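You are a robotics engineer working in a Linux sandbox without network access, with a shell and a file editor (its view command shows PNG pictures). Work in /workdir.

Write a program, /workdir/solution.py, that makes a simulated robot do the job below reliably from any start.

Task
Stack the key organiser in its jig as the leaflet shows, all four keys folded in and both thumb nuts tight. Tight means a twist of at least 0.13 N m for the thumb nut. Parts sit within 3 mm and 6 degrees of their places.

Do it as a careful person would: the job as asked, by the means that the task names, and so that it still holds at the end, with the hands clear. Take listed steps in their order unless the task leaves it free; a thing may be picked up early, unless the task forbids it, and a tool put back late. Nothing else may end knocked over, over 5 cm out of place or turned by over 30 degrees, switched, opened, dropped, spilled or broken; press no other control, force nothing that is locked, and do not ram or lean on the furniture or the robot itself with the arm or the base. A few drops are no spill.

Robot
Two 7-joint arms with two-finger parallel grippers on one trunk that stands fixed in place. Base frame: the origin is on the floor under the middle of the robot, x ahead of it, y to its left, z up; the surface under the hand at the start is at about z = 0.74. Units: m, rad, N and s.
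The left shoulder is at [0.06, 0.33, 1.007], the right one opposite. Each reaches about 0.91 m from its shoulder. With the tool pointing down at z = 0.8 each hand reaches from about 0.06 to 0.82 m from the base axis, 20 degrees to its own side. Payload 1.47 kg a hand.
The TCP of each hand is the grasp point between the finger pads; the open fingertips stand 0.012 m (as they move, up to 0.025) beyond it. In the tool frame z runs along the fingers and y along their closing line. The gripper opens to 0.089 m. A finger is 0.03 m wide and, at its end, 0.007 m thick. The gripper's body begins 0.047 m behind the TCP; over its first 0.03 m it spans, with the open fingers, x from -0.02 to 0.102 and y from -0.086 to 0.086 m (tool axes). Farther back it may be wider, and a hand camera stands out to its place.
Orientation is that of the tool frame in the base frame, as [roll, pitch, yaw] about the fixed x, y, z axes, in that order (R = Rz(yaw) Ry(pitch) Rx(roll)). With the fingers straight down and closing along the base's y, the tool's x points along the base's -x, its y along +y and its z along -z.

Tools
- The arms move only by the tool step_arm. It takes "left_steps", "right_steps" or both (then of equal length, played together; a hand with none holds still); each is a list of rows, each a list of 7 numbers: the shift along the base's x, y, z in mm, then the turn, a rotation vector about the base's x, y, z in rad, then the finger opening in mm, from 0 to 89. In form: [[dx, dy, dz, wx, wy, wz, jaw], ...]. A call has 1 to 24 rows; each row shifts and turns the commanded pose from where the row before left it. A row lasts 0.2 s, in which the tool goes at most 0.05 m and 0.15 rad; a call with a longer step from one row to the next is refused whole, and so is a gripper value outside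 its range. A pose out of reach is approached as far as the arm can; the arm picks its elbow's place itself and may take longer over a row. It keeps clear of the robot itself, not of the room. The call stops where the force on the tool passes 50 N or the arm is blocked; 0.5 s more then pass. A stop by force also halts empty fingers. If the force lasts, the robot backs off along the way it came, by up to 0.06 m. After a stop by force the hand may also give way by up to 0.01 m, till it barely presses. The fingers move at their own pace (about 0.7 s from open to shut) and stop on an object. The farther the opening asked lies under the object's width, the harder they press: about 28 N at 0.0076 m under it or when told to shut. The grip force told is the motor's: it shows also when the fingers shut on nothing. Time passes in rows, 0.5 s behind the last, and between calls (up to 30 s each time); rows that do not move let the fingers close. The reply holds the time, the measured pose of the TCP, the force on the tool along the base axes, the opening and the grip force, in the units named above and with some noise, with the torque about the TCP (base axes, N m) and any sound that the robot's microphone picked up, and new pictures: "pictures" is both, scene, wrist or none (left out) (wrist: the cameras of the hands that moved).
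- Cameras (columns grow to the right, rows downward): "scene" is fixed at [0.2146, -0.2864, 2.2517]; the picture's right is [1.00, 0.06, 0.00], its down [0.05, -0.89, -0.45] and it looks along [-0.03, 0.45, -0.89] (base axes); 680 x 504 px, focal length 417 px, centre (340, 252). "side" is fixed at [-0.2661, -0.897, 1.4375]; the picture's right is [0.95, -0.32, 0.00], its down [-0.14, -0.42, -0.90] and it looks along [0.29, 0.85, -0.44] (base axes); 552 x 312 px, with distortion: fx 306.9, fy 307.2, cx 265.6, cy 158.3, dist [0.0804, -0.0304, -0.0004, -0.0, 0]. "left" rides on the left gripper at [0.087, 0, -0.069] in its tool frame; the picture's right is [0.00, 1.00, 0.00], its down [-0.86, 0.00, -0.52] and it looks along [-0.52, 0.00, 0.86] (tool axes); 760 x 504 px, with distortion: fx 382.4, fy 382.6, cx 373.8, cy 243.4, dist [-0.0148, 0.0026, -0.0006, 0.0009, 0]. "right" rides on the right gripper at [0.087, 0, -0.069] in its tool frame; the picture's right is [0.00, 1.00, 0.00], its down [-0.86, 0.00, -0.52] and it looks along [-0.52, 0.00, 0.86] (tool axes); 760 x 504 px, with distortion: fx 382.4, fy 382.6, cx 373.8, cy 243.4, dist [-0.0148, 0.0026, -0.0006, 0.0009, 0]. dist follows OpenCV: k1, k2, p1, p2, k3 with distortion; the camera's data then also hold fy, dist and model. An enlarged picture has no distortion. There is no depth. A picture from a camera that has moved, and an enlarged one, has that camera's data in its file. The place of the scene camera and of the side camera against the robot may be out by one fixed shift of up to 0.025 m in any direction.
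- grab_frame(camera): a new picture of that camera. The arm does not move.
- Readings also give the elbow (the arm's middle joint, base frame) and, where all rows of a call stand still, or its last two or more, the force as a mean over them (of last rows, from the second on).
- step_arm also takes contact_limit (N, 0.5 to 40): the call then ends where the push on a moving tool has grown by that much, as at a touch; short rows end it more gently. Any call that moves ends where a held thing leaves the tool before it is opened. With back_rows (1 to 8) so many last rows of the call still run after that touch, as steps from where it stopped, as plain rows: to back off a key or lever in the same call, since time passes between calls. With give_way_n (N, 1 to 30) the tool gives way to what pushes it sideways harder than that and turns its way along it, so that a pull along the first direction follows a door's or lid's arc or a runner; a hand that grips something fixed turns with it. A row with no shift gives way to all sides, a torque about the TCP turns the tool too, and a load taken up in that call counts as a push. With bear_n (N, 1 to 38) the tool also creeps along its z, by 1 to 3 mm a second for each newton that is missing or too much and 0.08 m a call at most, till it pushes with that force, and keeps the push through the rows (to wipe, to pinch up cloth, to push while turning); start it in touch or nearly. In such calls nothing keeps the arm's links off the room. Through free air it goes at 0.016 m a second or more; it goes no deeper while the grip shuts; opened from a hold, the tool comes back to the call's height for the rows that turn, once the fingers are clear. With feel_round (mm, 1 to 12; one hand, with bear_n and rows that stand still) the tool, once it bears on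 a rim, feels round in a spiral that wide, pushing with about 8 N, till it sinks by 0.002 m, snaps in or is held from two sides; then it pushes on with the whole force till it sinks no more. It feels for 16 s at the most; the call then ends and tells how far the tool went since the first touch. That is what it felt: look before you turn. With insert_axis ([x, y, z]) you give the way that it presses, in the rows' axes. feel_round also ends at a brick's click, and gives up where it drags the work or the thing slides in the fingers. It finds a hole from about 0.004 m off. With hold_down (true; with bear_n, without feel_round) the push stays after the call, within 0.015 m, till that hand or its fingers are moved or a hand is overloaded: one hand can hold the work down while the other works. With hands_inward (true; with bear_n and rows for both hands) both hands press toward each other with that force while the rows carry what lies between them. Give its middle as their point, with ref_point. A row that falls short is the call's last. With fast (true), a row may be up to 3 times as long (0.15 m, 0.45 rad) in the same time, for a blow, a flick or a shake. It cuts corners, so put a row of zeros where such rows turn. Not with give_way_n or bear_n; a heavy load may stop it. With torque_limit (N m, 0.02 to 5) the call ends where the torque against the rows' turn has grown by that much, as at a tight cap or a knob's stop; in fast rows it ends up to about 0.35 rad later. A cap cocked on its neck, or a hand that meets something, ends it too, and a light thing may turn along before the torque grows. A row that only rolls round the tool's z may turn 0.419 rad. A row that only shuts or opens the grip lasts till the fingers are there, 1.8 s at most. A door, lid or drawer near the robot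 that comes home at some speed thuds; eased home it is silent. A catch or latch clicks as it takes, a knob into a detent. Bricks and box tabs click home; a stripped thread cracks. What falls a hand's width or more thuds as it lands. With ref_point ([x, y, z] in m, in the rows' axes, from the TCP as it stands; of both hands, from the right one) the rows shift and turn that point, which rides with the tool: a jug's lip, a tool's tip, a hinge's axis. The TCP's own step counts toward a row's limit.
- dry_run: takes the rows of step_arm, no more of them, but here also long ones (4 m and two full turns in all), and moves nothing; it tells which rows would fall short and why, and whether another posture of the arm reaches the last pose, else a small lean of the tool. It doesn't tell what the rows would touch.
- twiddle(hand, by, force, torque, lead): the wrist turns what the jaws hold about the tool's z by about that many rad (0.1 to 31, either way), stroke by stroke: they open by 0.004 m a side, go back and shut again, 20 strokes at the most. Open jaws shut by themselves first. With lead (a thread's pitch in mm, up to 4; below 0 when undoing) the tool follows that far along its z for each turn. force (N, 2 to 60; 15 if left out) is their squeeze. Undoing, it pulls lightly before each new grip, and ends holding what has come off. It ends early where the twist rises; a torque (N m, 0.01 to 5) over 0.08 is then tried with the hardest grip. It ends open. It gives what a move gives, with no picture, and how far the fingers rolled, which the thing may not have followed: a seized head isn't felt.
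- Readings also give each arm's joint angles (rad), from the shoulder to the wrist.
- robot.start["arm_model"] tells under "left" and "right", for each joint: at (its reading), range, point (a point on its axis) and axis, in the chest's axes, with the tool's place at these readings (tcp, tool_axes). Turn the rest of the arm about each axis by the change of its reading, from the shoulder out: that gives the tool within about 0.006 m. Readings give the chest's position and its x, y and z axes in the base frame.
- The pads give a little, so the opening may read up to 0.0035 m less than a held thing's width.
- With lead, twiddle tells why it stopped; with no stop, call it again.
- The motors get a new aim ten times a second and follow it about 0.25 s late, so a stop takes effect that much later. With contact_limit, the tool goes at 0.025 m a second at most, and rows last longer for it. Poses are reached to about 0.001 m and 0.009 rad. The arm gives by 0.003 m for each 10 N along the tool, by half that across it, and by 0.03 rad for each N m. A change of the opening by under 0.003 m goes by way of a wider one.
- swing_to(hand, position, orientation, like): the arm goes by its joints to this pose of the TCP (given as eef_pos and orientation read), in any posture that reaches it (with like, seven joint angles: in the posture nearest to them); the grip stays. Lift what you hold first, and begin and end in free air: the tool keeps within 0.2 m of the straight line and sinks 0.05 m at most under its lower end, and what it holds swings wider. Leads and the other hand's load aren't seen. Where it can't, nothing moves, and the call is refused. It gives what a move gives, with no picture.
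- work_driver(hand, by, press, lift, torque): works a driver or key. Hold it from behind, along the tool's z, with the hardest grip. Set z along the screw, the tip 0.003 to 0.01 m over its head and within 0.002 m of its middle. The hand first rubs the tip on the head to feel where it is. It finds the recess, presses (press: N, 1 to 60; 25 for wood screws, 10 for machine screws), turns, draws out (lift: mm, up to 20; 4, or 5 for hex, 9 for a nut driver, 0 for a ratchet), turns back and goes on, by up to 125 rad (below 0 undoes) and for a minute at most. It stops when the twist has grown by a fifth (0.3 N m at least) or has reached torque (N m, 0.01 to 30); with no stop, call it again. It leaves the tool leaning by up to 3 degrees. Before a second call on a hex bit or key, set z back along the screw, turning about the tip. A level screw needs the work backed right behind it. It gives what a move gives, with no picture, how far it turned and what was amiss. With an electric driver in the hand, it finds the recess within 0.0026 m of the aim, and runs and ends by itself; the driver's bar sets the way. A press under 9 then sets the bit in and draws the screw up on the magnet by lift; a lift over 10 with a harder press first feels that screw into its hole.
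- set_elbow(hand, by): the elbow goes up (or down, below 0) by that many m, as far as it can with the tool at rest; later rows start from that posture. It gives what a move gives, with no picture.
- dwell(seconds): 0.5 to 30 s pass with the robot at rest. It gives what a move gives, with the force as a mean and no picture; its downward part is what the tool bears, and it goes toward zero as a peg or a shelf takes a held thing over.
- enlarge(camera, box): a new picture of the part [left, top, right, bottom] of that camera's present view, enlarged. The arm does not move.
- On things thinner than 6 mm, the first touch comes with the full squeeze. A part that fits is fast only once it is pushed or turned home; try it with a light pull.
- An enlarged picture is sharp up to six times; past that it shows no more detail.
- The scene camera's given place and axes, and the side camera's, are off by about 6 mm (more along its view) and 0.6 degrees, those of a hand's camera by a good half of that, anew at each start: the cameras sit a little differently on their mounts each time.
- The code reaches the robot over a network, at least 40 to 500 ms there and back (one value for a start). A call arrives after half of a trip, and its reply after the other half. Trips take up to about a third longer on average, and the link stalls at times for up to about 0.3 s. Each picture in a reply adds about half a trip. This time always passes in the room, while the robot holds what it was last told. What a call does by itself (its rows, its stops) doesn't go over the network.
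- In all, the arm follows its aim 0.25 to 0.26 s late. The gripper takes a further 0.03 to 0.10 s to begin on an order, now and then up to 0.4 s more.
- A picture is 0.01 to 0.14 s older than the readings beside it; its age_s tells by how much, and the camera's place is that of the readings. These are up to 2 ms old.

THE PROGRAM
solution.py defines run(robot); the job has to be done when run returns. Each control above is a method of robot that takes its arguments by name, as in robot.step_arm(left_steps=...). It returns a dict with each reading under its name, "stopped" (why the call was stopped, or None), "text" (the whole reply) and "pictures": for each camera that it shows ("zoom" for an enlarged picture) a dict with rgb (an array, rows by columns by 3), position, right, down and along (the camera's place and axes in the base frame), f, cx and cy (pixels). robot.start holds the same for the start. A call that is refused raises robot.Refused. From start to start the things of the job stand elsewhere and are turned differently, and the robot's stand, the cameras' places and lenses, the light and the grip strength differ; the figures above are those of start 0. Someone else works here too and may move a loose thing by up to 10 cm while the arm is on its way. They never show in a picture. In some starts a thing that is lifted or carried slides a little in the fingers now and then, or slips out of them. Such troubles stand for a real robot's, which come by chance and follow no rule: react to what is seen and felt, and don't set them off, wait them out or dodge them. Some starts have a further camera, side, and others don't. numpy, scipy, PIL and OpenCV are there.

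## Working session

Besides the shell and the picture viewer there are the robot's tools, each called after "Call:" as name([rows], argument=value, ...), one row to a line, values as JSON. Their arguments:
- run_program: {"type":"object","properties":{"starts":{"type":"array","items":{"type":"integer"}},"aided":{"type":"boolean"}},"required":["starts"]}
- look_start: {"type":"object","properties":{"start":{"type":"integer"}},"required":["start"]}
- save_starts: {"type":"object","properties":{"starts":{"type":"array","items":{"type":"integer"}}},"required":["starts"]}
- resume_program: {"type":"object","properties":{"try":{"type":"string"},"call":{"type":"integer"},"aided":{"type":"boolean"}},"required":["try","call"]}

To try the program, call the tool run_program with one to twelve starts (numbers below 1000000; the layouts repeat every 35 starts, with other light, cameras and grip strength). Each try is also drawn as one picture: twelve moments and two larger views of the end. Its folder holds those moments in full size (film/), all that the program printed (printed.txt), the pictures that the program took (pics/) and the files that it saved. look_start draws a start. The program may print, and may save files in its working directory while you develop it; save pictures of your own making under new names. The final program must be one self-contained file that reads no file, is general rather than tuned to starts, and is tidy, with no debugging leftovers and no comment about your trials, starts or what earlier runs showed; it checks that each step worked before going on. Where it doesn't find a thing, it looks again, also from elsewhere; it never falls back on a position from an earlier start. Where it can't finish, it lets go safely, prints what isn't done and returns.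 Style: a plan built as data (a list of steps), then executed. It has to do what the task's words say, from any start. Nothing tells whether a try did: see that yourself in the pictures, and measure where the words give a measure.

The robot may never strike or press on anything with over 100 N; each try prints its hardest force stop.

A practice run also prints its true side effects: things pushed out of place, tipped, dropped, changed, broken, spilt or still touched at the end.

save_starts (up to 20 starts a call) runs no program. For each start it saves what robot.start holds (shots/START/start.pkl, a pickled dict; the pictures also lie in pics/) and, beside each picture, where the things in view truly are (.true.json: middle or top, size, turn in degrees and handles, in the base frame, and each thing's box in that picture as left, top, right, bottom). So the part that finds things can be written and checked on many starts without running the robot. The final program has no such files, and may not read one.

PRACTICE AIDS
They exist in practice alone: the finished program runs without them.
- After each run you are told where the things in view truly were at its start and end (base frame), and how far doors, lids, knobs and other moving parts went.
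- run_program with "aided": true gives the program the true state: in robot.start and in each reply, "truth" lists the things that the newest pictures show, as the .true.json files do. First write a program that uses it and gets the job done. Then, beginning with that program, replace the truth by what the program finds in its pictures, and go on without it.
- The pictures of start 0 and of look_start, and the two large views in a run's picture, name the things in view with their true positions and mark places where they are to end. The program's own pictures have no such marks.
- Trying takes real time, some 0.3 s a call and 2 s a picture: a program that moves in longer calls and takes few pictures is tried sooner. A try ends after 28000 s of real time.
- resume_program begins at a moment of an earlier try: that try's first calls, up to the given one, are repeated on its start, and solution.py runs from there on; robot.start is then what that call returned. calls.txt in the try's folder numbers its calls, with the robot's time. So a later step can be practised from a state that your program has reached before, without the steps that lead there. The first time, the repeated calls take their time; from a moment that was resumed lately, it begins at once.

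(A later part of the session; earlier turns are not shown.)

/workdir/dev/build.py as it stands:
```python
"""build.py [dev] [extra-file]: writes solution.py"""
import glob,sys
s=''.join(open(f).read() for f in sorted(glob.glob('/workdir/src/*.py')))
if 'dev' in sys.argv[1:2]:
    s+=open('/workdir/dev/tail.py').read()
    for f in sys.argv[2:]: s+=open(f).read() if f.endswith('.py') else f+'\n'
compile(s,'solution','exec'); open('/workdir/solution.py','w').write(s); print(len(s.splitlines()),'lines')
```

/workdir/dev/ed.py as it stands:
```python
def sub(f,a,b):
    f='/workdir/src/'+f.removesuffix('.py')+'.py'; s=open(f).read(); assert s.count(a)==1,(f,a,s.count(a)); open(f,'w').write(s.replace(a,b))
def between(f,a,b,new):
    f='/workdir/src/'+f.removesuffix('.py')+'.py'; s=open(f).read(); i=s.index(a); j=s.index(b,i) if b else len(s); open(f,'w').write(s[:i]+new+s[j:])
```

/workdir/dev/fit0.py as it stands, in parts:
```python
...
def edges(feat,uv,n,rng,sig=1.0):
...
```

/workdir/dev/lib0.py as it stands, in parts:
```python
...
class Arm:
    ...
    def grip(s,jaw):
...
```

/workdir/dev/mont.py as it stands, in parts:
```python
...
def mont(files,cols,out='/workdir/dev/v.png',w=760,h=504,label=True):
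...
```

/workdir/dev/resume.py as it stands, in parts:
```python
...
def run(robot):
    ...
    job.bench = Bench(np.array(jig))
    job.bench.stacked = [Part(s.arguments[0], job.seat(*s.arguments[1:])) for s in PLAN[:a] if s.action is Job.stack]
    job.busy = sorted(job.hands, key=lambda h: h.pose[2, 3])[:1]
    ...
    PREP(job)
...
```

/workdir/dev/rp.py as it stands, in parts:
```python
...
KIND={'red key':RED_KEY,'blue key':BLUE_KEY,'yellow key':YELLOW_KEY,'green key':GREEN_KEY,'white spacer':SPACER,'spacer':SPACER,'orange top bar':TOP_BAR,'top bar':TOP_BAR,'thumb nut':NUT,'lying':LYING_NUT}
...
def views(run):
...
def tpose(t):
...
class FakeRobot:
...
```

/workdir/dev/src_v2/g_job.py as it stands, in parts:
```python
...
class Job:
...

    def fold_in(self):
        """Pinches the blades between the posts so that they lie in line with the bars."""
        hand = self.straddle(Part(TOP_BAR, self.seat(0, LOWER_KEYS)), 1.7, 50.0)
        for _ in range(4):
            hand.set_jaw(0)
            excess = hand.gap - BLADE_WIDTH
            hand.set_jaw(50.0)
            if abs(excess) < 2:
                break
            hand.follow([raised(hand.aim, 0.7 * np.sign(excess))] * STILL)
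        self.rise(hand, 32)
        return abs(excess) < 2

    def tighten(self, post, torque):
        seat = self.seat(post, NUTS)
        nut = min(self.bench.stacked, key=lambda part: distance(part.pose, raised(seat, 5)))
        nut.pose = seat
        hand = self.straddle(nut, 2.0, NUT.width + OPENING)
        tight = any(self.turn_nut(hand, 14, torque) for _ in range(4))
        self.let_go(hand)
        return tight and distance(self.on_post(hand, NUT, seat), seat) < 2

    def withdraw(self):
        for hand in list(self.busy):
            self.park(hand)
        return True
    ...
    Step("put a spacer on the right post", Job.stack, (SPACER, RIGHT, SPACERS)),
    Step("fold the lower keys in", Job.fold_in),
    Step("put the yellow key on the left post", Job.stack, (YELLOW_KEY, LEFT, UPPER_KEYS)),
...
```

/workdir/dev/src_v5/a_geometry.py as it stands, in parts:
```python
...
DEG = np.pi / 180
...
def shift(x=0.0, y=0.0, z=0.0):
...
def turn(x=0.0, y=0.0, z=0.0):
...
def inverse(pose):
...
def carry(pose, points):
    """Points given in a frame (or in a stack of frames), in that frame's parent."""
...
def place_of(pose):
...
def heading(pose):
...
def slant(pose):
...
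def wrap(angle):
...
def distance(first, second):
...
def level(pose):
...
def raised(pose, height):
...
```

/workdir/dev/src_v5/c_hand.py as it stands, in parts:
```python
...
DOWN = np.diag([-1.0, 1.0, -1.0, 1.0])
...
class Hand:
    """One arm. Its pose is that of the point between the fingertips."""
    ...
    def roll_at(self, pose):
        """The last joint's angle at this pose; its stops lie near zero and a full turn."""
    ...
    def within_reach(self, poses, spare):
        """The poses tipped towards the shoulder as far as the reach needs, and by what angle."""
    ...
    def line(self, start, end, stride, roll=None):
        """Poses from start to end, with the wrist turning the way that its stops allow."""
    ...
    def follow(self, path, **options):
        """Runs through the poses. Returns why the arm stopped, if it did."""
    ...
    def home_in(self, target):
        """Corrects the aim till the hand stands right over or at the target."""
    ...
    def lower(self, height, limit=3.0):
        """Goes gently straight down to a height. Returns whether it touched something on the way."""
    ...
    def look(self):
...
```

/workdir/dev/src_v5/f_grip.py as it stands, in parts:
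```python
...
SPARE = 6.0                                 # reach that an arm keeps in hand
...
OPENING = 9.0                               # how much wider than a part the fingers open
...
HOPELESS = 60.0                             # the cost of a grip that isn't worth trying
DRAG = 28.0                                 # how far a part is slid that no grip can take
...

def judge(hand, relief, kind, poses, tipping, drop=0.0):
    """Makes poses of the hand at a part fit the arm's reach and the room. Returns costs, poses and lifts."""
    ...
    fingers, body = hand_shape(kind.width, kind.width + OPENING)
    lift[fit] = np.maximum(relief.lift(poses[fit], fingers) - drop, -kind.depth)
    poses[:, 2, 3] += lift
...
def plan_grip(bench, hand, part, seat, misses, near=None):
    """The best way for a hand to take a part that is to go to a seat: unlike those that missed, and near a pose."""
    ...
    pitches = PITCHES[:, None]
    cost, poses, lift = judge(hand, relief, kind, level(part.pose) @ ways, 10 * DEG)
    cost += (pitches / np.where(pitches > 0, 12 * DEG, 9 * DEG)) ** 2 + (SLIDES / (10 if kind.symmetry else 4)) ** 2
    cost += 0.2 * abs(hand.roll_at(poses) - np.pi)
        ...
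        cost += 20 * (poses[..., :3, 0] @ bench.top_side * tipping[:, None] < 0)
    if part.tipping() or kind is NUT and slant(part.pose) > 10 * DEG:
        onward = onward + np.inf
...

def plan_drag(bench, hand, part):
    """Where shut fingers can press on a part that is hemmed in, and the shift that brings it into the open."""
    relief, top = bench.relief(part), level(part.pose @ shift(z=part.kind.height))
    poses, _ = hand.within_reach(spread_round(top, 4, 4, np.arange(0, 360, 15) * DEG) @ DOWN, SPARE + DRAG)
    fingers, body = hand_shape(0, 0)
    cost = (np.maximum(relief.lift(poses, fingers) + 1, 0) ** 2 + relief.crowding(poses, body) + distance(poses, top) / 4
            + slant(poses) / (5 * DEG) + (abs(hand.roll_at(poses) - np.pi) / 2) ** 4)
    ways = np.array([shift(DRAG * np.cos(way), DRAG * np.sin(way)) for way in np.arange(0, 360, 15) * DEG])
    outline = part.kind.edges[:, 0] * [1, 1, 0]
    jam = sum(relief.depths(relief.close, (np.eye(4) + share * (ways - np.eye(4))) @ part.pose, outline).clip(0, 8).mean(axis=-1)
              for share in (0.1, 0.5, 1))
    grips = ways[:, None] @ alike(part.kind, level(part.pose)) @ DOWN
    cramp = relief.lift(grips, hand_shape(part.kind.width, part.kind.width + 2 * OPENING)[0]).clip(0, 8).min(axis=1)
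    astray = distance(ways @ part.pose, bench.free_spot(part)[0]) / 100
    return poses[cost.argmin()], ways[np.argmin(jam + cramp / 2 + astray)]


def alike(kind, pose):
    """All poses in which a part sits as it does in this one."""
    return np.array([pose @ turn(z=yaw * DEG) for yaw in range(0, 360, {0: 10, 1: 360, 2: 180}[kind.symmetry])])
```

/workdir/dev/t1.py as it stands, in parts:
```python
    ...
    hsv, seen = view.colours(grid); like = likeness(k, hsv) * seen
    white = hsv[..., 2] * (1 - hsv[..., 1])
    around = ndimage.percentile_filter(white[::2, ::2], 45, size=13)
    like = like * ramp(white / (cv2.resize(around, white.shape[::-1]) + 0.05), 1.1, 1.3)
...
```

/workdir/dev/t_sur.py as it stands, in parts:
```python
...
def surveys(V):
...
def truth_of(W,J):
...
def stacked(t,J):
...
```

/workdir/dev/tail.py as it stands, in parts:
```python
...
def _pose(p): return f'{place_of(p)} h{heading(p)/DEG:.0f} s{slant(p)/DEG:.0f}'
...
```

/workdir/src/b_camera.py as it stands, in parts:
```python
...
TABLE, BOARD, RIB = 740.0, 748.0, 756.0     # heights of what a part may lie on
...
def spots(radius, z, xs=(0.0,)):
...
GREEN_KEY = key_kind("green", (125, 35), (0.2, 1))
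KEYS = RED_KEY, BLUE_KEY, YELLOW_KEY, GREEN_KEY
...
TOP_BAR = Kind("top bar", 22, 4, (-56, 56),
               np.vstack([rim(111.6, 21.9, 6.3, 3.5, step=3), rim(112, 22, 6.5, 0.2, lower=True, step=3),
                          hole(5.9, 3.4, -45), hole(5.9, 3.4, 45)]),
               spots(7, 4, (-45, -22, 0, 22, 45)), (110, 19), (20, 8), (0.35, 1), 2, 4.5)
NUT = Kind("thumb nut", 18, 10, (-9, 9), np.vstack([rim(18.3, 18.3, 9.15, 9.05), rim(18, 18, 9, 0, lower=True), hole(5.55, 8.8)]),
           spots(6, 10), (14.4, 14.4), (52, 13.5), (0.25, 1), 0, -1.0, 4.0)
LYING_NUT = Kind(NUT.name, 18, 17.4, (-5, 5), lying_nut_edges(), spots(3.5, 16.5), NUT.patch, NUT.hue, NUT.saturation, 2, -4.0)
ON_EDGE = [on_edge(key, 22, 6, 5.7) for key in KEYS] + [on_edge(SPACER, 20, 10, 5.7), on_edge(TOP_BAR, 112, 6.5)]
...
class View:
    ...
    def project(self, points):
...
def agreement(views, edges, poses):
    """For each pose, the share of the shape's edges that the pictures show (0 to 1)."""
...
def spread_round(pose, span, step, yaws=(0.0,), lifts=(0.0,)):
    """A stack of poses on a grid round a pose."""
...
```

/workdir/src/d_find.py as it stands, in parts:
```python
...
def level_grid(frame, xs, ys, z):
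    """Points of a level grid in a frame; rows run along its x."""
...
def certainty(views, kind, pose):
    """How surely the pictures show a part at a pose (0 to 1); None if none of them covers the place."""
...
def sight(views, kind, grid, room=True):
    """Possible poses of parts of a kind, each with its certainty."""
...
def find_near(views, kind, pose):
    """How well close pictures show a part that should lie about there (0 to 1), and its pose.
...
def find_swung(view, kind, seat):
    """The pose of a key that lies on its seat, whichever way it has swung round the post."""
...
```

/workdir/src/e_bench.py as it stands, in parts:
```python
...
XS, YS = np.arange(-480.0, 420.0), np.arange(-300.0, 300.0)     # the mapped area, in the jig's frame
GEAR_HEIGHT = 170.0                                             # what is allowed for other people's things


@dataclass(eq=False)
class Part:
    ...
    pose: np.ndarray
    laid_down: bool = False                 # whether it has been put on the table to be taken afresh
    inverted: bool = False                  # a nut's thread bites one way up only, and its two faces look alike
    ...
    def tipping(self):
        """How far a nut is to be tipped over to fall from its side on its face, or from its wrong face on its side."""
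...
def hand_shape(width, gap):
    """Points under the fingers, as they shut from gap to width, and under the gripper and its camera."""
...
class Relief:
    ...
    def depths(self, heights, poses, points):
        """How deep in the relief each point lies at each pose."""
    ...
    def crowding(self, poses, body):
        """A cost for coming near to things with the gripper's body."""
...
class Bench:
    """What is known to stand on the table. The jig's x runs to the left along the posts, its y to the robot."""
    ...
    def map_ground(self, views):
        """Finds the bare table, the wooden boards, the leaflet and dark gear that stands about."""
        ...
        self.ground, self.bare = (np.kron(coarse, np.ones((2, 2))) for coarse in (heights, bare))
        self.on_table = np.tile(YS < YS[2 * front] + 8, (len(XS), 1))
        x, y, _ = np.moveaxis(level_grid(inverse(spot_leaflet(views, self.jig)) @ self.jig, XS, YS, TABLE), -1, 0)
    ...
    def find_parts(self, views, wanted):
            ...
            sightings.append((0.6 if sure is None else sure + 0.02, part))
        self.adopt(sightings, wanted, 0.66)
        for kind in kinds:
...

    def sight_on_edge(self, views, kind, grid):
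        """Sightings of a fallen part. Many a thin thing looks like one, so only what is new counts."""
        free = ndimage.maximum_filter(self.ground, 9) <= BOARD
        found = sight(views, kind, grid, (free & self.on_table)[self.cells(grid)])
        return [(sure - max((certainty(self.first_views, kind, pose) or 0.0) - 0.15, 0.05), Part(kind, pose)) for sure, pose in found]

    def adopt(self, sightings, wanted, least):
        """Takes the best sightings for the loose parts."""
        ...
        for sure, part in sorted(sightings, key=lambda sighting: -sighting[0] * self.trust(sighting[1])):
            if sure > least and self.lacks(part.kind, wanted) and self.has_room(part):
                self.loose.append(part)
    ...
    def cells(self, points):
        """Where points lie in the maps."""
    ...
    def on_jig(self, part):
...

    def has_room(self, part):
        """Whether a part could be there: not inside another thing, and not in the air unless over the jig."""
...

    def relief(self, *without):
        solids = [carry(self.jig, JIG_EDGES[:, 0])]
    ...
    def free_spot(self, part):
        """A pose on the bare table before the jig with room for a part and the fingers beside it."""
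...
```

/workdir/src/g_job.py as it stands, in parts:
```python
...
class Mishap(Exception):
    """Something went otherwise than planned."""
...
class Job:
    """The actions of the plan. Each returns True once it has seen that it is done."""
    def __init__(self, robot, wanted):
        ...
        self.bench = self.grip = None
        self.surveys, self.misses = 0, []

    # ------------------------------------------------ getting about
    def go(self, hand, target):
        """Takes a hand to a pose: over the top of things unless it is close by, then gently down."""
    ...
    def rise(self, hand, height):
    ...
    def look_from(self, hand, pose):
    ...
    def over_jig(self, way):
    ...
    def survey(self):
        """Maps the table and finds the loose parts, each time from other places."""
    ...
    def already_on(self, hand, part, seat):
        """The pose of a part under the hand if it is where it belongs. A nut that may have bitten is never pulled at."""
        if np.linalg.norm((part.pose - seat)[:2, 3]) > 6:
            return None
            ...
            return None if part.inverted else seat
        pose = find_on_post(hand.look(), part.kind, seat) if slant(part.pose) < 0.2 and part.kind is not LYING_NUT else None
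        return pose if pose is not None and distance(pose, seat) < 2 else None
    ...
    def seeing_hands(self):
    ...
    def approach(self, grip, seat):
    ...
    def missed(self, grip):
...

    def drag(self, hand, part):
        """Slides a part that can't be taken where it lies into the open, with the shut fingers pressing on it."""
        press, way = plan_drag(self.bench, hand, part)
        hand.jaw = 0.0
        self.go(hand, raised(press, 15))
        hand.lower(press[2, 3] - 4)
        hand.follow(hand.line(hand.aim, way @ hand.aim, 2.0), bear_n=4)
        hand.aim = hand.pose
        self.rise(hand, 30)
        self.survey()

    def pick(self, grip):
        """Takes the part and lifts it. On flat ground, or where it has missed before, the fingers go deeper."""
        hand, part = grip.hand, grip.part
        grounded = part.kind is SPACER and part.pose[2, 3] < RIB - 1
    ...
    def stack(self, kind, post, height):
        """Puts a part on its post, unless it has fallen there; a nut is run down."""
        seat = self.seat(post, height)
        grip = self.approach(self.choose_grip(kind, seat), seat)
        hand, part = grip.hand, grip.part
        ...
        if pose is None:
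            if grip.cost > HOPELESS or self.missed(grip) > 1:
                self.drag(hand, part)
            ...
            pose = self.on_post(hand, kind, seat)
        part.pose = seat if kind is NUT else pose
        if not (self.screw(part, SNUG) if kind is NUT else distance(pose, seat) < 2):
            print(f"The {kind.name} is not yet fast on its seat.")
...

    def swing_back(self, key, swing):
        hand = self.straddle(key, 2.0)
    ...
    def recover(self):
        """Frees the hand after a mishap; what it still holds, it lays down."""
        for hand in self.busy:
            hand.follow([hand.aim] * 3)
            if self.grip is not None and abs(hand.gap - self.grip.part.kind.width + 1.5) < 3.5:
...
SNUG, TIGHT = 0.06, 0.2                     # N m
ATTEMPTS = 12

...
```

View /workdir/dev/v.png

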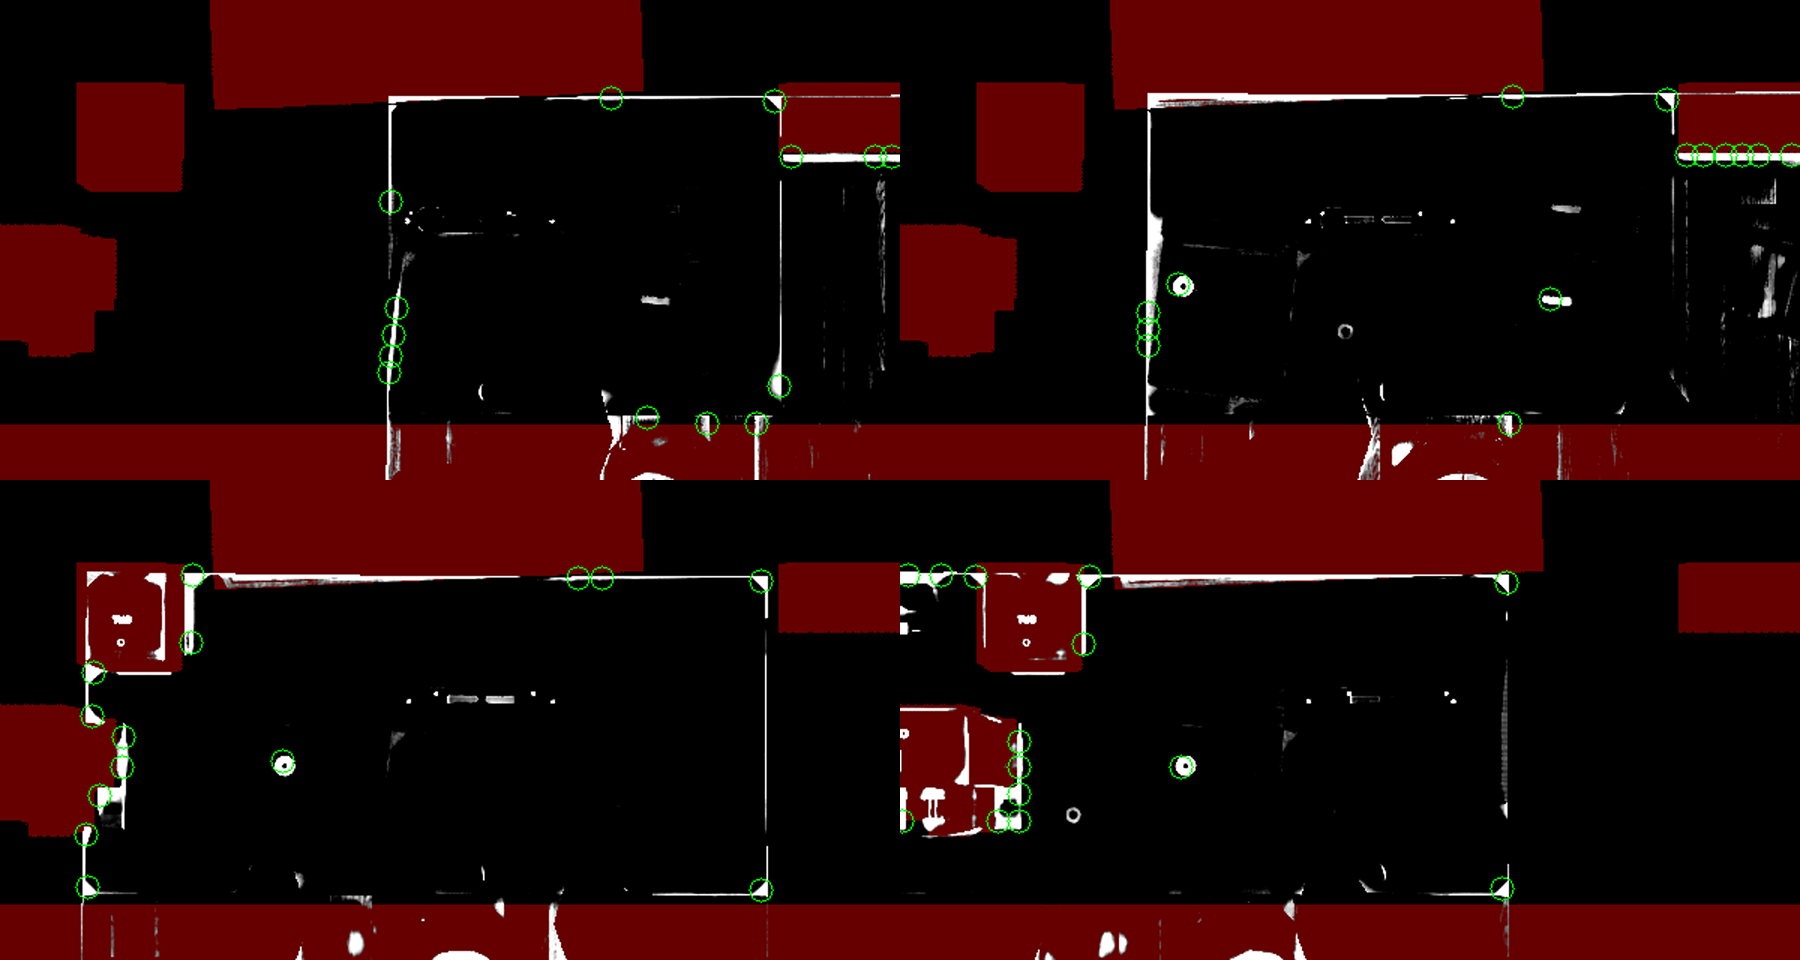

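```bash
cd /workdir/dev; cat > e3.py <<'EOF'
from ed import *
sub('d_find','''        white = hsv[..., 2] * (1 - hsv[..., 1])
''','''        white = np.where(seen, hsv[..., 2] * (1 - hsv[..., 1]), 1)
''')
sub('e_bench','free = ndimage.maximum_filter(self.ground, 9) <= BOARD','free = ndimage.maximum_filter(self.ground, 35) <= BOARD')
sub('e_bench','YS[2 * front] + 8','YS[2 * front]')
EOF
python3 e3.py; cat > t2.py <<'EOF'
from t_sur import *
V,J=views('028_start150'); SS=surveys(V)
print([ (n,int(W[0].l['t'])) for n,W in enumerate(SS)])
grid = level_grid(J, np.arange(XS[0], XS[-1], 1.5), np.arange(-220, 260, 1.5), RIB)
ims=[]
for n in (8,9,10):
    W=SS[n]; b=Bench(J); b.map_ground(W); T=truth_of(W,J); print([(t['name'],t['centre'],t['tilt'],t['yaw']) for t in T if 'key' in t['name']])
    b.stacked=[Part(KIND[t['name']],tpose(t)) for t in T if stacked(t,J) and 'green' not in t['name']]
    for s,p in sorted(sight(W,GREEN_KEY,grid),key=lambda c:-c[0])[:5]: print(n,round(s,2),place_of(p),heading(p)/DEG,slant(p)/DEG,b.has_room(Part(GREEN_KEY,p)))
    for v in W:
        c=v.project(np.array([684,43,770.])).astype(int); im=cv2.copyMakeBorder(v.rgb.astype('u1')[...,::-1],300,300,300,300,0)[c[1]+250:c[1]+350,c[0]+250:c[0]+350]; ims.append(cv2.resize(im,(400,400),interpolation=cv2.INTER_CUBIC))
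mont(ims,4,w=400,h=400)
EOF
(python3 t2.py > /tmp/a.txt & python3 t_seq.py 028_start151:1,2,3,4 > /tmp/c.txt; wait); cat /tmp/a.txt /tmp/c.txt
```

```text
[(0, 25), (1, 237), (2, 332), (3, 461), (4, 554), (5, 652), (6, 736), (7, 869), (8, 998), (9, 1059), (10, 1122), (11, 1176), (12, 1235), (13, 1363), (14, 1453), (15, 1544)]
[('red key', [0.68, 0.045, 0.761], 2, -89.0), ('blue key', [0.68, -0.014, 0.761], 0, 91.0), ('yellow key', [0.68, 0.045, 0.768], 11, -90.0), ('green key', [0.688, 0.042, 0.771], 11, 40.0)]
8 0.76 [676.   32.5 768.3] 40.356747234375604 0.0 False
8 0.76 [676.1  32.2 768.3] 41.05154775369573 0.0 False
8 0.71 [676.1  33.1 767.3] 39.68593776292439 8.922485565011428 False
8 0.71 [676.1  33.1 767.4] 39.687942315015015 9.066201559056518 False
8 0.41 [820.9 127.6 774.3] 95.41601899847338 0.0 False
[('red key', [0.68, 0.045, 0.761], 2, -89.0), ('blue key', [0.68, -0.014, 0.761], 0, 91.0), ('yellow key', [0.68, 0.045, 0.768], 11, -90.0), ('green key', [0.688, 0.042, 0.771], 11, 40.0)]
9 0.75 [676.4  32.3 768.1] 40.626836189054934 0.0 False
9 0.72 [676.3  33.  766.9] 40.03983573416799 9.154973073949172 False
9 0.43 [820.7 127.7 772.1] 93.12388888681973 0.0 False
9 0.43 [820.7 127.7 772.3] 92.44806420900699 0.0 False
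9 0.42 [820.6 127.7 772.4] 92.52513182856357 0.0 False
[('red key', [0.68, 0.045, 0.761], 2, -89.0), ('blue key', [0.68, -0.014, 0.761], 0, 91.0), ('yellow key', [0.68, 0.045, 0.768], 11, -90.0), ('green key', [0.688, 0.042, 0.771], 11, 40.0)]
10 0.73 [675.9  32.3 767.9] 39.24762466004577 0.0 False
10 0.7 [676.   33.  766.7] 39.425620751100986 9.077009646602765 False
10 0.58 [676.2  32.9 767.8] -74.65428788123772 0.0 False
151 | 1 | 53s front195.0 found 7/7 | EDGE spacer [508. -33. 740.] s0 c0.64 err1 tilt90 | thumb nut [679. -13. 756.] s0 c0.51 err126 tilt0
151 | 2 | 54s front193.0 found 6/6 | EDGE spacer [ 617. -402.  740.] s0 c0.59 err385 tilt90
151 | 3 | 49s front195.0 found 6/6 | EDGE spacer [508. -33. 740.] s0 c0.65 err1 tilt90
151 | 4 | 48s front195.0 found 6/6 | EDGE spacer [508. -33. 740.] s0 c0.64 err1 tilt90
```

View /workdir/dev/v.png

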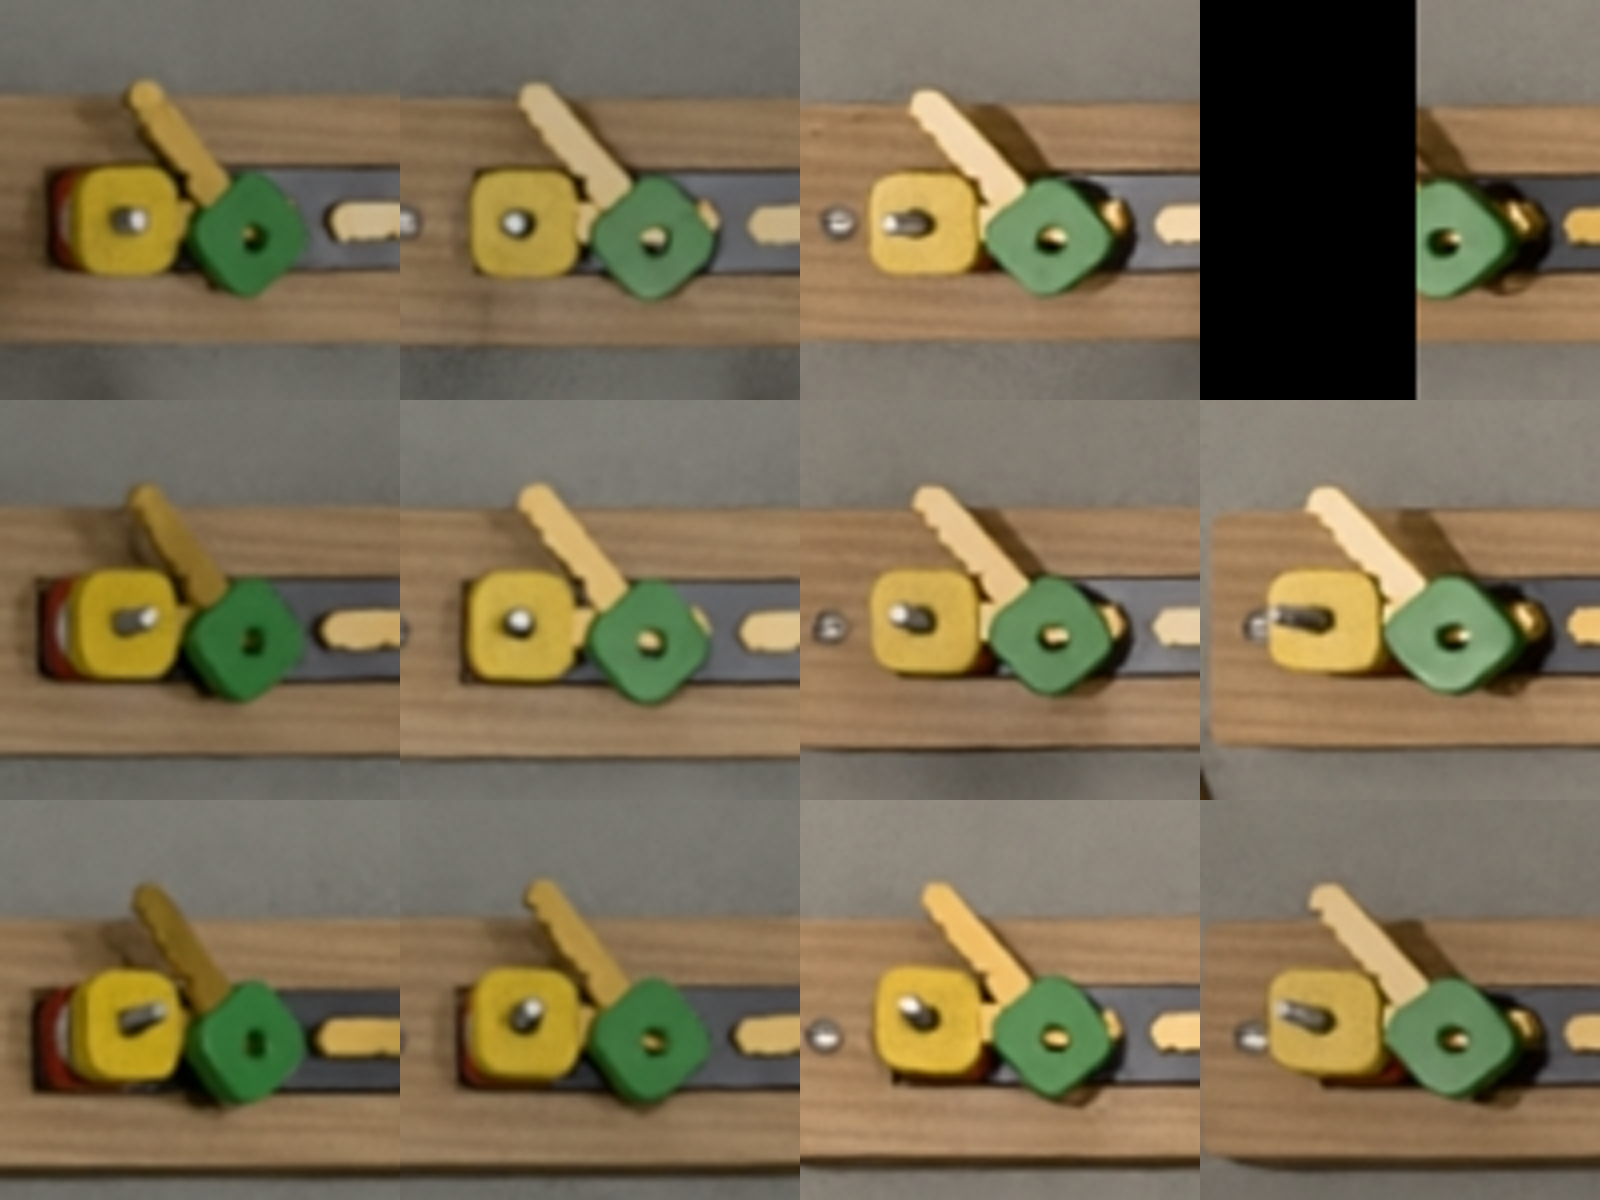

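```bash
cd /workdir/dev; cat > e4.py <<'EOF'
from ed import *
between('e_bench','    def sight_on_edge','    def adopt','''    def sight_on_edge(self, views, kind, grid):
        """Sightings of a fallen part. Many a thin thing looks like one, so only what is new counts."""
        free = self.on_table & (ndimage.maximum_filter(self.ground, 35) <= BOARD)
        found = [(sure, certainty(self.first_views, kind, pose), pose) for sure, pose in sight(views, kind, grid, free[self.cells(grid)])]
        return [(sure - max(before - 0.15, 0.05), Part(kind, pose)) for sure, before, pose in found if before is not None]

''')
sub('e_bench','and self.has_room(part):','and self.has_room(part, sure):')
sub('e_bench','self.adopt(sightings, wanted, 0.66)','self.adopt(sightings, wanted, PLAIN)')
sub('e_bench','''what is allowed for other people's things
''','''what is allowed for other people's things
PLAIN = 0.66                                                    # the certainty of a part that is plainly seen
''')
between('e_bench','    def has_room','    def relief','''    def has_room(self, part, sure):
        """Whether a part could be there: not inside another thing, and not in the air unless over the jig."""
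        around = self.cells(carry(level(part.pose), spots(10, 0)))
        if self.ground[around].max() > RIB + 15 or not self.on_table[around].any():
            return False
        if part.pose[2, 3] > RIB + 8 and not self.on_jig(part):
            return False
        middle = place_of(part.pose) + [0, 0, part.kind.height / 2]
        for other in self.loose + self.stacked:
            x, y, z = carry(inverse(other.pose), [middle])[0]
            along = 0 if sure > PLAIN else np.clip(x, other.kind.extent[0] + 9, other.kind.extent[1] - 9)
            if np.hypot(x - along, y) < 10 and (other in self.loose or other.kind is NUT or z < other.kind.height):
                return False
        return True

''')
sub('f_grip','def judge(hand, relief, kind, poses, tipping, drop=0.0):','def judge(hand, relief, kind, poses, tipping, drop=0.0, deeper=0.0):')
sub('f_grip','- drop, -kind.depth)','- drop, -kind.depth - deeper)')
sub('f_grip','''    cost, poses, lift = judge(hand, relief, kind, level(part.pose) @ ways, 10 * DEG)
''','''    tilted = slant(part.pose) > 12 * DEG
    cost, poses, lift = judge(hand, relief, kind, level(part.pose) @ ways, 10 * DEG, deeper=6.0 * tilted)
''')
sub('f_grip','if part.tipping() or kind is NUT and slant(part.pose) > 10 * DEG:','if part.tipping() or tilted or kind is TOP_BAR and bench.on_jig(part):')
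between('f_grip','def plan_drag','def alike','''def plan_drag(bench, hand, part):
    """Where shut fingers can press on a part, and the shift that brings it into the open or topples it."""
    relief, top = bench.relief(part), level(part.pose @ shift(z=part.kind.height))
    poses, _ = hand.within_reach(spread_round(top, 6, 3, np.arange(0, 360, 15) * DEG) @ DOWN, SPARE + DRAG)
    fingers, body = hand_shape(0, 0)
    cost = (np.maximum(relief.lift(poses, fingers) + 1, 0) ** 2 + relief.crowding(poses, body) + (distance(poses, top) / 4) ** 2
            + slant(poses) / (5 * DEG) + (abs(hand.roll_at(poses) - np.pi) / 2) ** 4)
    press = poses[cost.argmin()]
    headings = heading(part.pose) + DEG * np.array((-90, 90) if part.kind in ON_EDGE else range(0, 360, 15))
    ways = np.array([shift(DRAG * np.cos(way), DRAG * np.sin(way)) for way in headings])
    outline, jam = part.kind.edges[:, 0] * [1, 1, 0], 0
    for share in (0.15, 0.5, 1):
        moves = np.eye(4) + share * (ways - np.eye(4))
        jam += relief.depths(relief.close, moves @ part.pose, outline).clip(0, 8).mean(axis=-1)
        jam += 3 * relief.lift(moves @ press, fingers).clip(0, 3)
    grips = ways[:, None] @ alike(part.kind, level(part.pose)) @ DOWN
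    cramp = relief.lift(grips, hand_shape(part.kind.width, part.kind.width + 2 * OPENING)[0]).clip(0, 8).min(axis=1)
    astray = distance(ways @ part.pose, bench.free_spot(part)[0]) / 100
    return press, ways[np.argmin(jam + cramp / 2 + astray)]


''')
between('g_job','    def drag','    def pick','''    def drag(self, hand, part):
        """With shut fingers on its top, topples a part that stands on edge or slides a hemmed-in one into the open."""
        press, way = plan_drag(self.bench, hand, part)
        hand.jaw = 0.0
        self.go(hand, raised(press, 15))
        hand.home_in(press)
        hand.lower(press[2, 3] - 8)
        push = {"contact_limit": 12} if part.kind in ON_EDGE else {"bear_n": 4}
        hand.follow(hand.line(hand.aim, way @ hand.aim, 2.0), **push)
        hand.aim = hand.pose
        self.rise(hand, 30)
        self.survey()

''')
sub('g_job','if grip.cost > HOPELESS or self.missed(grip) > 1:','if part.kind in ON_EDGE or grip.cost > HOPELESS or self.missed(grip) > 1:')
sub('g_job','''        if np.linalg.norm((part.pose - seat)[:2, 3]) > 6:''','''        if np.linalg.norm((part.pose - seat)[:2, 3]) > 6 or part.kind not in self.wanted:''')
sub('g_job',''' if slant(part.pose) < 0.2 and part.kind is not LYING_NUT else None''',''' if slant(part.pose) < 0.2 else None''')
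EOF
python3 e4.py; grep -n "fold_in\|folded" ../src/g_job.py
```

```text
342:    def fold_in(self, height):
347:        folded = True
357:                folded = False
358:        return folded
409:    Step("fold the lower keys in", Job.fold_in, (LOWER_KEYS,)),
412:    Step("fold the upper keys in", Job.fold_in, (UPPER_KEYS,)),
```

```bash
cd /workdir/dev; cat > e5.py <<'EOF'
from ed import *
sub('f_grip','or kind is TOP_BAR and bench.on_jig(part):','or kind.symmetry and bench.on_jig(part):')
between('g_job','    def fold_in','    def swing_back','''    def fold_in(self):
        """Looks whether the uppermost keys lie in line with the bars; one that doesn't is turned by its head."""
        hand, pose = min(itertools.product(self.seeing_hands(), (self.over_jig(0), self.over_jig(np.pi))),
                         key=lambda way: way[0].within_reach(way[1], SPARE)[1] + 0.1 * (way[0] not in self.busy))
        view = self.look_from(hand, pose)
        folded = True
        for key in [part for part in self.bench.stacked if part.kind in KEYS][-2:]:
            key.pose = find_swung(view, key.kind, key.seat)
            if agreement([view], key.kind.edges, key.pose) < 0.3:
                raise Mishap(f"the {key.kind.name} is not seen on its post")
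            swing = wrap(heading(key.pose) - heading(key.seat))
            if abs(swing) > 2.5 * DEG:
                self.swing_back(key, swing)
                folded = False
        return folded

    def refold(self):
        """A part that fell may have swung the keys; they are looked at once nothing lies on them."""
        if self.fell and TOP_BAR in self.wanted and self.bench.stacked and not any(map(self.bench.on_jig, self.bench.loose)):
            self.fell = False
            for _ in range(3):
                if self.fold_in():
                    break

''')
sub('g_job','''        seat = self.seat(post, height)
        grip = self.approach(''','''        self.refold()
        seat = self.seat(post, height)
        grip = self.approach(''')
sub('g_job','''        part.pose = seat if kind is NUT else pose
''','''        part.pose, part.seat = seat if kind is NUT else pose, seat
''')
sub('g_job','''        self.surveys, self.misses = 0, []
''','''        self.surveys, self.misses, self.fell = 0, [], False
''')
sub('g_job','''        for hand in self.busy:
            hand.follow([hand.aim] * 3)''','''        self.fell |= self.grip is not None
        for hand in self.busy:
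            hand.follow([hand.aim] * 3)''')
sub('g_job','Job.fold_in, (LOWER_KEYS,))','Job.fold_in)')
sub('g_job','Job.fold_in, (UPPER_KEYS,))','Job.fold_in)')
sub('g_job','ATTEMPTS = 12','ATTEMPTS = 16')
sub('e_bench','''    laid_down: bool''','''    seat: np.ndarray = None                 # its place in the stack, once it is there
    laid_down: bool''')
EOF
python3 e5.py
sed -i 's/Part(s.arguments\[0\], job.seat(\*s.arguments\[1:\]))/Part(s.arguments[0], job.seat(*s.arguments[1:]), job.seat(*s.arguments[1:]))/' resume.py
cat > x_watch.py <<'EOF'

def _watch(hand, what):
    hand.look(); g = DEV['job'].grip
    print(f'  WATCH {what} gap {hand.gap:.1f} hand {_pose(hand.pose)}', *[f"{t['name']} {np.round(np.array(t['centre']) * 1000)} t{t['tilt']} y{t['yaw']}" for t in hand.reply.get('truth') or [] if np.linalg.norm(np.array(t['centre']) * 1000 - place_of(hand.pose)) < 70 and any(k in t['name'] for k in ('key', 'nut', 'spacer', 'top bar'))], flush=True)
_pick1, _let1, _rise1 = Job.pick, Job.let_go, Job.rise
def _pick(self, grip): _pick1(self, grip); _watch(grip.hand, 'picked')
def _let(self, hand): _watch(hand, 'before let go'); _let1(self, hand); _watch(hand, 'after let go')
Job.pick, Job.let_go = _pick, _let
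EOF
cat > t1.py <<'EOF'
from t_sur import *
for run,i,k,P in (('028_start159',18,ON_EDGE[0],shift(596,12,740)@turn(z=-89*DEG)),('028_start147',34,ON_EDGE[0],shift(685,5,756)@turn(z=-98*DEG)),('028_start151',27,ON_EDGE[4],shift(508,-33,740)@turn(z=170*DEG))):
    V,J=views(run); m,p=find_near([V[i]],k,P); print(run,m,place_of(p),heading(p)/DEG,slant(p)/DEG)
    b=Bench(J); b.map_ground(surveys(V)[1]); part=Part(k,p); b.loose=[part]
    for side in ('left','right'):
        h=Hand(FakeRobot(),side); t0=time.time()
        g=plan_grip(b,h,part,J@shift(45,0,18.3)@turn(z=np.pi),[]); press,way=plan_drag(b,h,part)
        print(' ',side,'cost %.1f'%g.cost,place_of(g.pose),'press',place_of(press),'x-axis',press[:3,0],'way',place_of(way),'%.0fs'%(time.time()-t0))
EOF
python3 t1.py
```

```text
028_start159 0.7353132326291697 [596.2  16.  740. ] -89.85953279190367 1.2074182697257333e-06
  left cost 9.5 [596.2  16.  757. ] press [596.2  16.  762. ] x-axis [ 0.9 -0.5  0. ] way [-28.   -0.1   0. ] 0s
  right cost 9.5 [596.2  16.  757. ] press [596.2  16.  762. ] x-axis [0.9 0.5 0. ] way [-28.   -0.1   0. ] 0s
028_start147 0.7833201078837454 [683.7   7.7 756. ] -92.67711490973838 0.0
  left cost 119.4 [683.7   7.7 783.1] press [689.7   1.7 778. ] x-axis [0.9 0.5 0. ] way [28.  -1.3  0. ] 0s
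  right cost 119.5 [683.7   7.7 783.1] press [689.7   1.7 778. ] x-axis [0.9 0.5 0.1] way [28.  -1.3  0. ] 0s
028_start151 0.6312870313083196 [508.2 -31.1 740. ] 167.68416337723897 0.0
  left cost 9.4 [508.2 -31.1 755. ] press [508.2 -31.1 760. ] x-axis [ 0.7 -0.7  0. ] way [ 6.  27.4  0. ] 0s
  right cost 9.4 [508.2 -31.1 755. ] press [508.2 -31.1 760. ] x-axis [0.8 0.5 0. ] way [ 6.  27.4  0. ] 0s
```

```bash
cd /workdir; grep -n " 26[3-6]\.[0-9] s" runs/028_start147/calls.txt; cat > dev/x_nofirst.py <<'EOF'

_cert0 = certainty
def certainty(views, kind, pose): return 0.0 if views is _FIRST else _cert0(views, kind, pose)
_FIRST = [None]
_binit = Bench.__init__
def _bi(self, jig): _binit(self, jig); self.first_views = _FIRST
Bench.__init__ = _bi
EOF
python3 dev/resume.py 028_start159:180:2:3,028_start147:173.2:2:3,028_start147:265:2:3,028_start151:237.9:4:6 dev/x_nofirst.py dev/x_watch.py "ATTEMPTS = 7"
```

```text
89:89 264.0 s step_arm
90:90 265.0 s step_arm
1649 lines
```

Call:
resume_program(try="028_start159", call=63, aided=true)

```text
start 159: the program ran to its end; ended at 322 s after 55 calls; force stops 0; side effects: none; picture: runs/029_start159/film.png
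truly, at the start (base frame, m): red key middle [0.604, 0.171, 0.758], turned -86.0 degrees; blue key middle [0.695, 0.177, 0.758], turned -86.0 degrees; yellow key middle [0.558, 0.168, 0.758], turned -86.0 degrees; green key middle [0.65, 0.174, 0.758], turned -86.0 degrees; white spacer middle [0.629, -0.183, 0.757], turned -86.0 degrees; white spacer middle [0.633, -0.243, 0.757], turned -86.0 degrees; orange top bar middle [0.687, -0.209, 0.758], turned -86.0 degrees; thumb nut middle [0.596, -0.054, 0.745], turned -34.0 degrees; thumb nut middle [0.734, -0.113, 0.745], turned 1.0 degrees; ribbed beech board middle [0.621, -0.213, 0.748], turned -86.0 degrees; ribbed beech board middle [0.627, 0.172, 0.748], turned -86.0 degrees; camera middle [0.605, -0.455, 0.781], turned -90.0 degrees; bottom bar middle [0.68, -0.035, 0.768], turned -90.0 degrees
truly, at the end (base frame, m): red key middle [0.68, -0.005, 0.761], turned -90.0 degrees; blue key middle [0.695, 0.177, 0.758], turned -86.0 degrees; yellow key middle [0.558, 0.168, 0.758], turned -86.0 degrees; green key middle [0.65, 0.174, 0.758], turned -86.0 degrees; white spacer middle [0.629, -0.183, 0.757], turned -86.0 degrees; white spacer middle [0.633, -0.243, 0.757], turned -86.0 degrees; orange top bar middle [0.687, -0.209, 0.758], turned -86.0 degrees; thumb nut middle [0.596, -0.054, 0.745], turned -34.0 degrees; thumb nut middle [0.734, -0.113, 0.745], turned 1.0 degrees; camera middle [0.605, -0.455, 0.781], turned -90.0 degrees; recorder middle [0.625, -0.765, 0.767], turned -90.0 degrees; blue plug middle [0.72, -0.552, 0.746], turned 0.0 degrees; microphone middle [0.77, -0.385, 0.82], turned -90.0 degrees
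  203 unwind l twist 0.63 err 0.3
  214 find_parts [680.1 -35.1 740. ] h90 s0 | spa[ 629 -183  756] spa[ 633 -243  756] thu[596 -54 740] thu[ 734 -113  740] yel[557 183 756] top[ 687 -209  756] blu[694 193 756] gre[648 190 756] red[680  10 778]
  254 approach c10.9 [679.5   9.6 777.7] h-91 s19
  261 pick r red key c10.9 VIA slant4 held[ 0.5  0.  -6.5] gap21.8 roll120 tw0.2
  WATCH picked gap 21.8 hand [679.8   9.7 782.8] h89 s4 red key [679.  -5. 787.] t28 y-92.0
  WATCH before let go gap 21.8 hand [595.   19.  743.5] h90 s11 red key [595.   6. 752.] t18 y-90.0
  WATCH after let go gap 31.4 hand [595.2  19.5 775.9] h90 s12 red key [592.   7. 742.] t0 y-93.0
  277 set_down [595.   20.8 740. ] h-90 s0
  293 pick r red key c0.5 direct slant0 held[-0.4  0.   0.8] gap22.0 roll127 tw0.3
  WATCH picked gap 22.0 hand [593.3  22.8 755. ] h87 s0 red key [593.   7. 757.] t0 y-93.0
  300 see_held [-0.4  0.   0.8] h180 s0
  308 insert True [-0.4  0.   0.5] F[-0.2, 0.6, 0.7]
  WATCH before let go gap 22.0 hand [680.4  10.6 759.6] h90 s0 red key [680.  -5. 761.] t1 y-90.0
  WATCH after let go gap 31.1 hand [680.7  10.8 790.6] h90 s0 red key [680.  -5. 761.] t0 y-90.0
  315 on_post [-0.4 -0.   0. ] h-0 s0
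```

Call:
resume_program(try="028_start147", call=63, aided=true)

```text
start 147: the program ran to its end; ended at 714 s after 150 calls; force stops 0; side effects: none; picture: runs/030_start147/film.png
truly, at the start (base frame, m): red key middle [0.601, 0.138, 0.758], turned -72.0 degrees; blue key middle [0.688, 0.167, 0.758], turned -72.0 degrees; yellow key middle [0.557, 0.124, 0.758], turned -72.0 degrees; green key middle [0.644, 0.153, 0.758], turned -72.0 degrees; white spacer middle [0.686, -0.198, 0.757], turned -91.0 degrees; white spacer middle [0.685, -0.258, 0.757], turned -91.0 degrees; orange top bar middle [0.741, -0.229, 0.758], turned -91.0 degrees; thumb nut middle [0.537, -0.07, 0.745], turned 31.0 degrees; thumb nut middle [0.706, -0.132, 0.745], turned 49.0 degrees; ribbed beech board middle [0.622, 0.145, 0.748], turned -72.0 degrees; bottom bar middle [0.68, -0.035, 0.768], turned -90.0 degrees; ribbed beech board middle [0.675, -0.228, 0.748], turned -91.0 degrees; camera middle [0.605, -0.455, 0.781], turned -90.0 degrees
truly, at the end (base frame, m): red key middle [0.684, -0.008, 0.768], turned -95.0 degrees; blue key middle [0.688, 0.167, 0.758], turned -72.0 degrees; yellow key middle [0.557, 0.124, 0.758], turned -72.0 degrees; green key middle [0.644, 0.153, 0.758], turned -72.0 degrees; white spacer middle [0.686, -0.198, 0.757], turned -91.0 degrees; white spacer middle [0.685, -0.258, 0.757], turned -91.0 degrees; orange top bar middle [0.741, -0.229, 0.758], turned -91.0 degrees; thumb nut middle [0.537, -0.07, 0.745], turned 31.0 degrees; thumb nut middle [0.706, -0.132, 0.745], turned 49.0 degrees; camera middle [0.605, -0.455, 0.781], turned -90.0 degrees; recorder middle [0.625, -0.765, 0.767], turned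 -90.0 degrees; blue plug middle [0.72, -0.552, 0.746], turned 0.0 degrees; white plug middle [0.755, -0.527, 0.746], turned 0.0 degrees; yellow plug middle [0.79, -0.507, 0.746], turned 0.0 degrees; microphone middle [0.77, -0.385, 0.82], turned -90.0 degrees; red plug middle [0.825, -0.495, 0.746], turned 0.0 degrees
t post: the red key is not in the fingers.
  WATCH before let go gap 8.9 hand [681.3   8.9 773.4] h85 s4 red key [682.  -8. 775.] t88 y-94.0
  262 YAW red95
  WATCH after let go gap 26.2 hand [680.4   8.5 805.2] h85 s4 red key [684.  -8. 768.] t90 y-95.0
  285 unwind l twist 0.57 err 0.5
  293 unwind r twist 0.27 err 0.2
  298 find_parts [680.  -35.1 740. ] h90 s0 | spa[ 686 -198  756] spa[ 685 -258  756] thu[537 -70 740] blu[683 182 756] yel[551 139 756] gre[639 167 756] red[685   2 756] top[ 727 -231  740] thu[ 706 -131  740]
While trying to put the red key on the left post: the red key is not where it was seen.
  360 unwind l twist 0.49 err 0.3
  372 find_parts [680.  -35.1 740. ] h90 s0 | spa[ 685 -258  756] spa[ 686 -198  756] thu[537 -70 740] blu[683 182 756] top[ 742 -229  756] yel[551 139 756] thu[ 706 -131  740] gre[639 167 756] red[ 826 -492  748]
While trying to put the red key on the left post: no red key is seen where a hand can take it.
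  425 unwind l twist 0.41 err 0.3
  436 find_parts [680.  -35.1 740. ] h90 s0 | thu[537 -70 740] spa[ 686 -198  756] spa[ 685 -258  756] yel[551 139 756] blu[683 182 756] top[ 742 -229  756] gre[639 167 756] thu[ 706 -131  740] red[681 -15 786]
While trying to put the red key on the left post: the red key is not where it was seen.
  508 unwind r twist 0.26 err 0.2
  514 find_parts [680.  -35.1 740. ] h90 s0 | spa[ 686 -198  756] thu[537 -70 740] spa[ 685 -258  756] blu[683 182 756] yel[551 139 756] gre[639 167 756] top[ 742 -229  756] thu[ 706 -131  740] red[689  -4 740]
While trying to put the red key on the left post: the red key is not where it was seen.
  WATCH before let go gap 13.8 hand [686.2  -3.6 802.6] h84 s2 red key [684.  -8. 768.] t90 y-95.0
  WATCH after let go gap 26.3 hand [685.9  -4.4 834.7] h84 s2 red key [684.  -8. 768.] t90 y-95.0
  596 find_parts [680.  -35.1 740. ] h90 s0 | spa[ 685 -258  756] spa[ 686 -198  756] thu[537 -70 740] blu[683 182 756] top[ 741 -229  756] thu[ 706 -131  740] gre[639 167 756] yel[551 139 756] red[686  -4 784]
While trying to put the red key on the left post: the red key is not where it was seen.
  664 unwind r twist 0.45 err 0.2
  670 find_parts [680.  -35.1 740. ] h90 s0 | spa[ 686 -198  756] thu[537 -70 740] spa[ 685 -258  756] yel[551 139 756] top[ 741 -229  756] thu[ 706 -131  740] blu[683 182 756] gre[639 167 756] red[687  12 748]
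While trying to put the red key on the left post: the red key is not where it was seen.
FAILED put the red key on the left post
```

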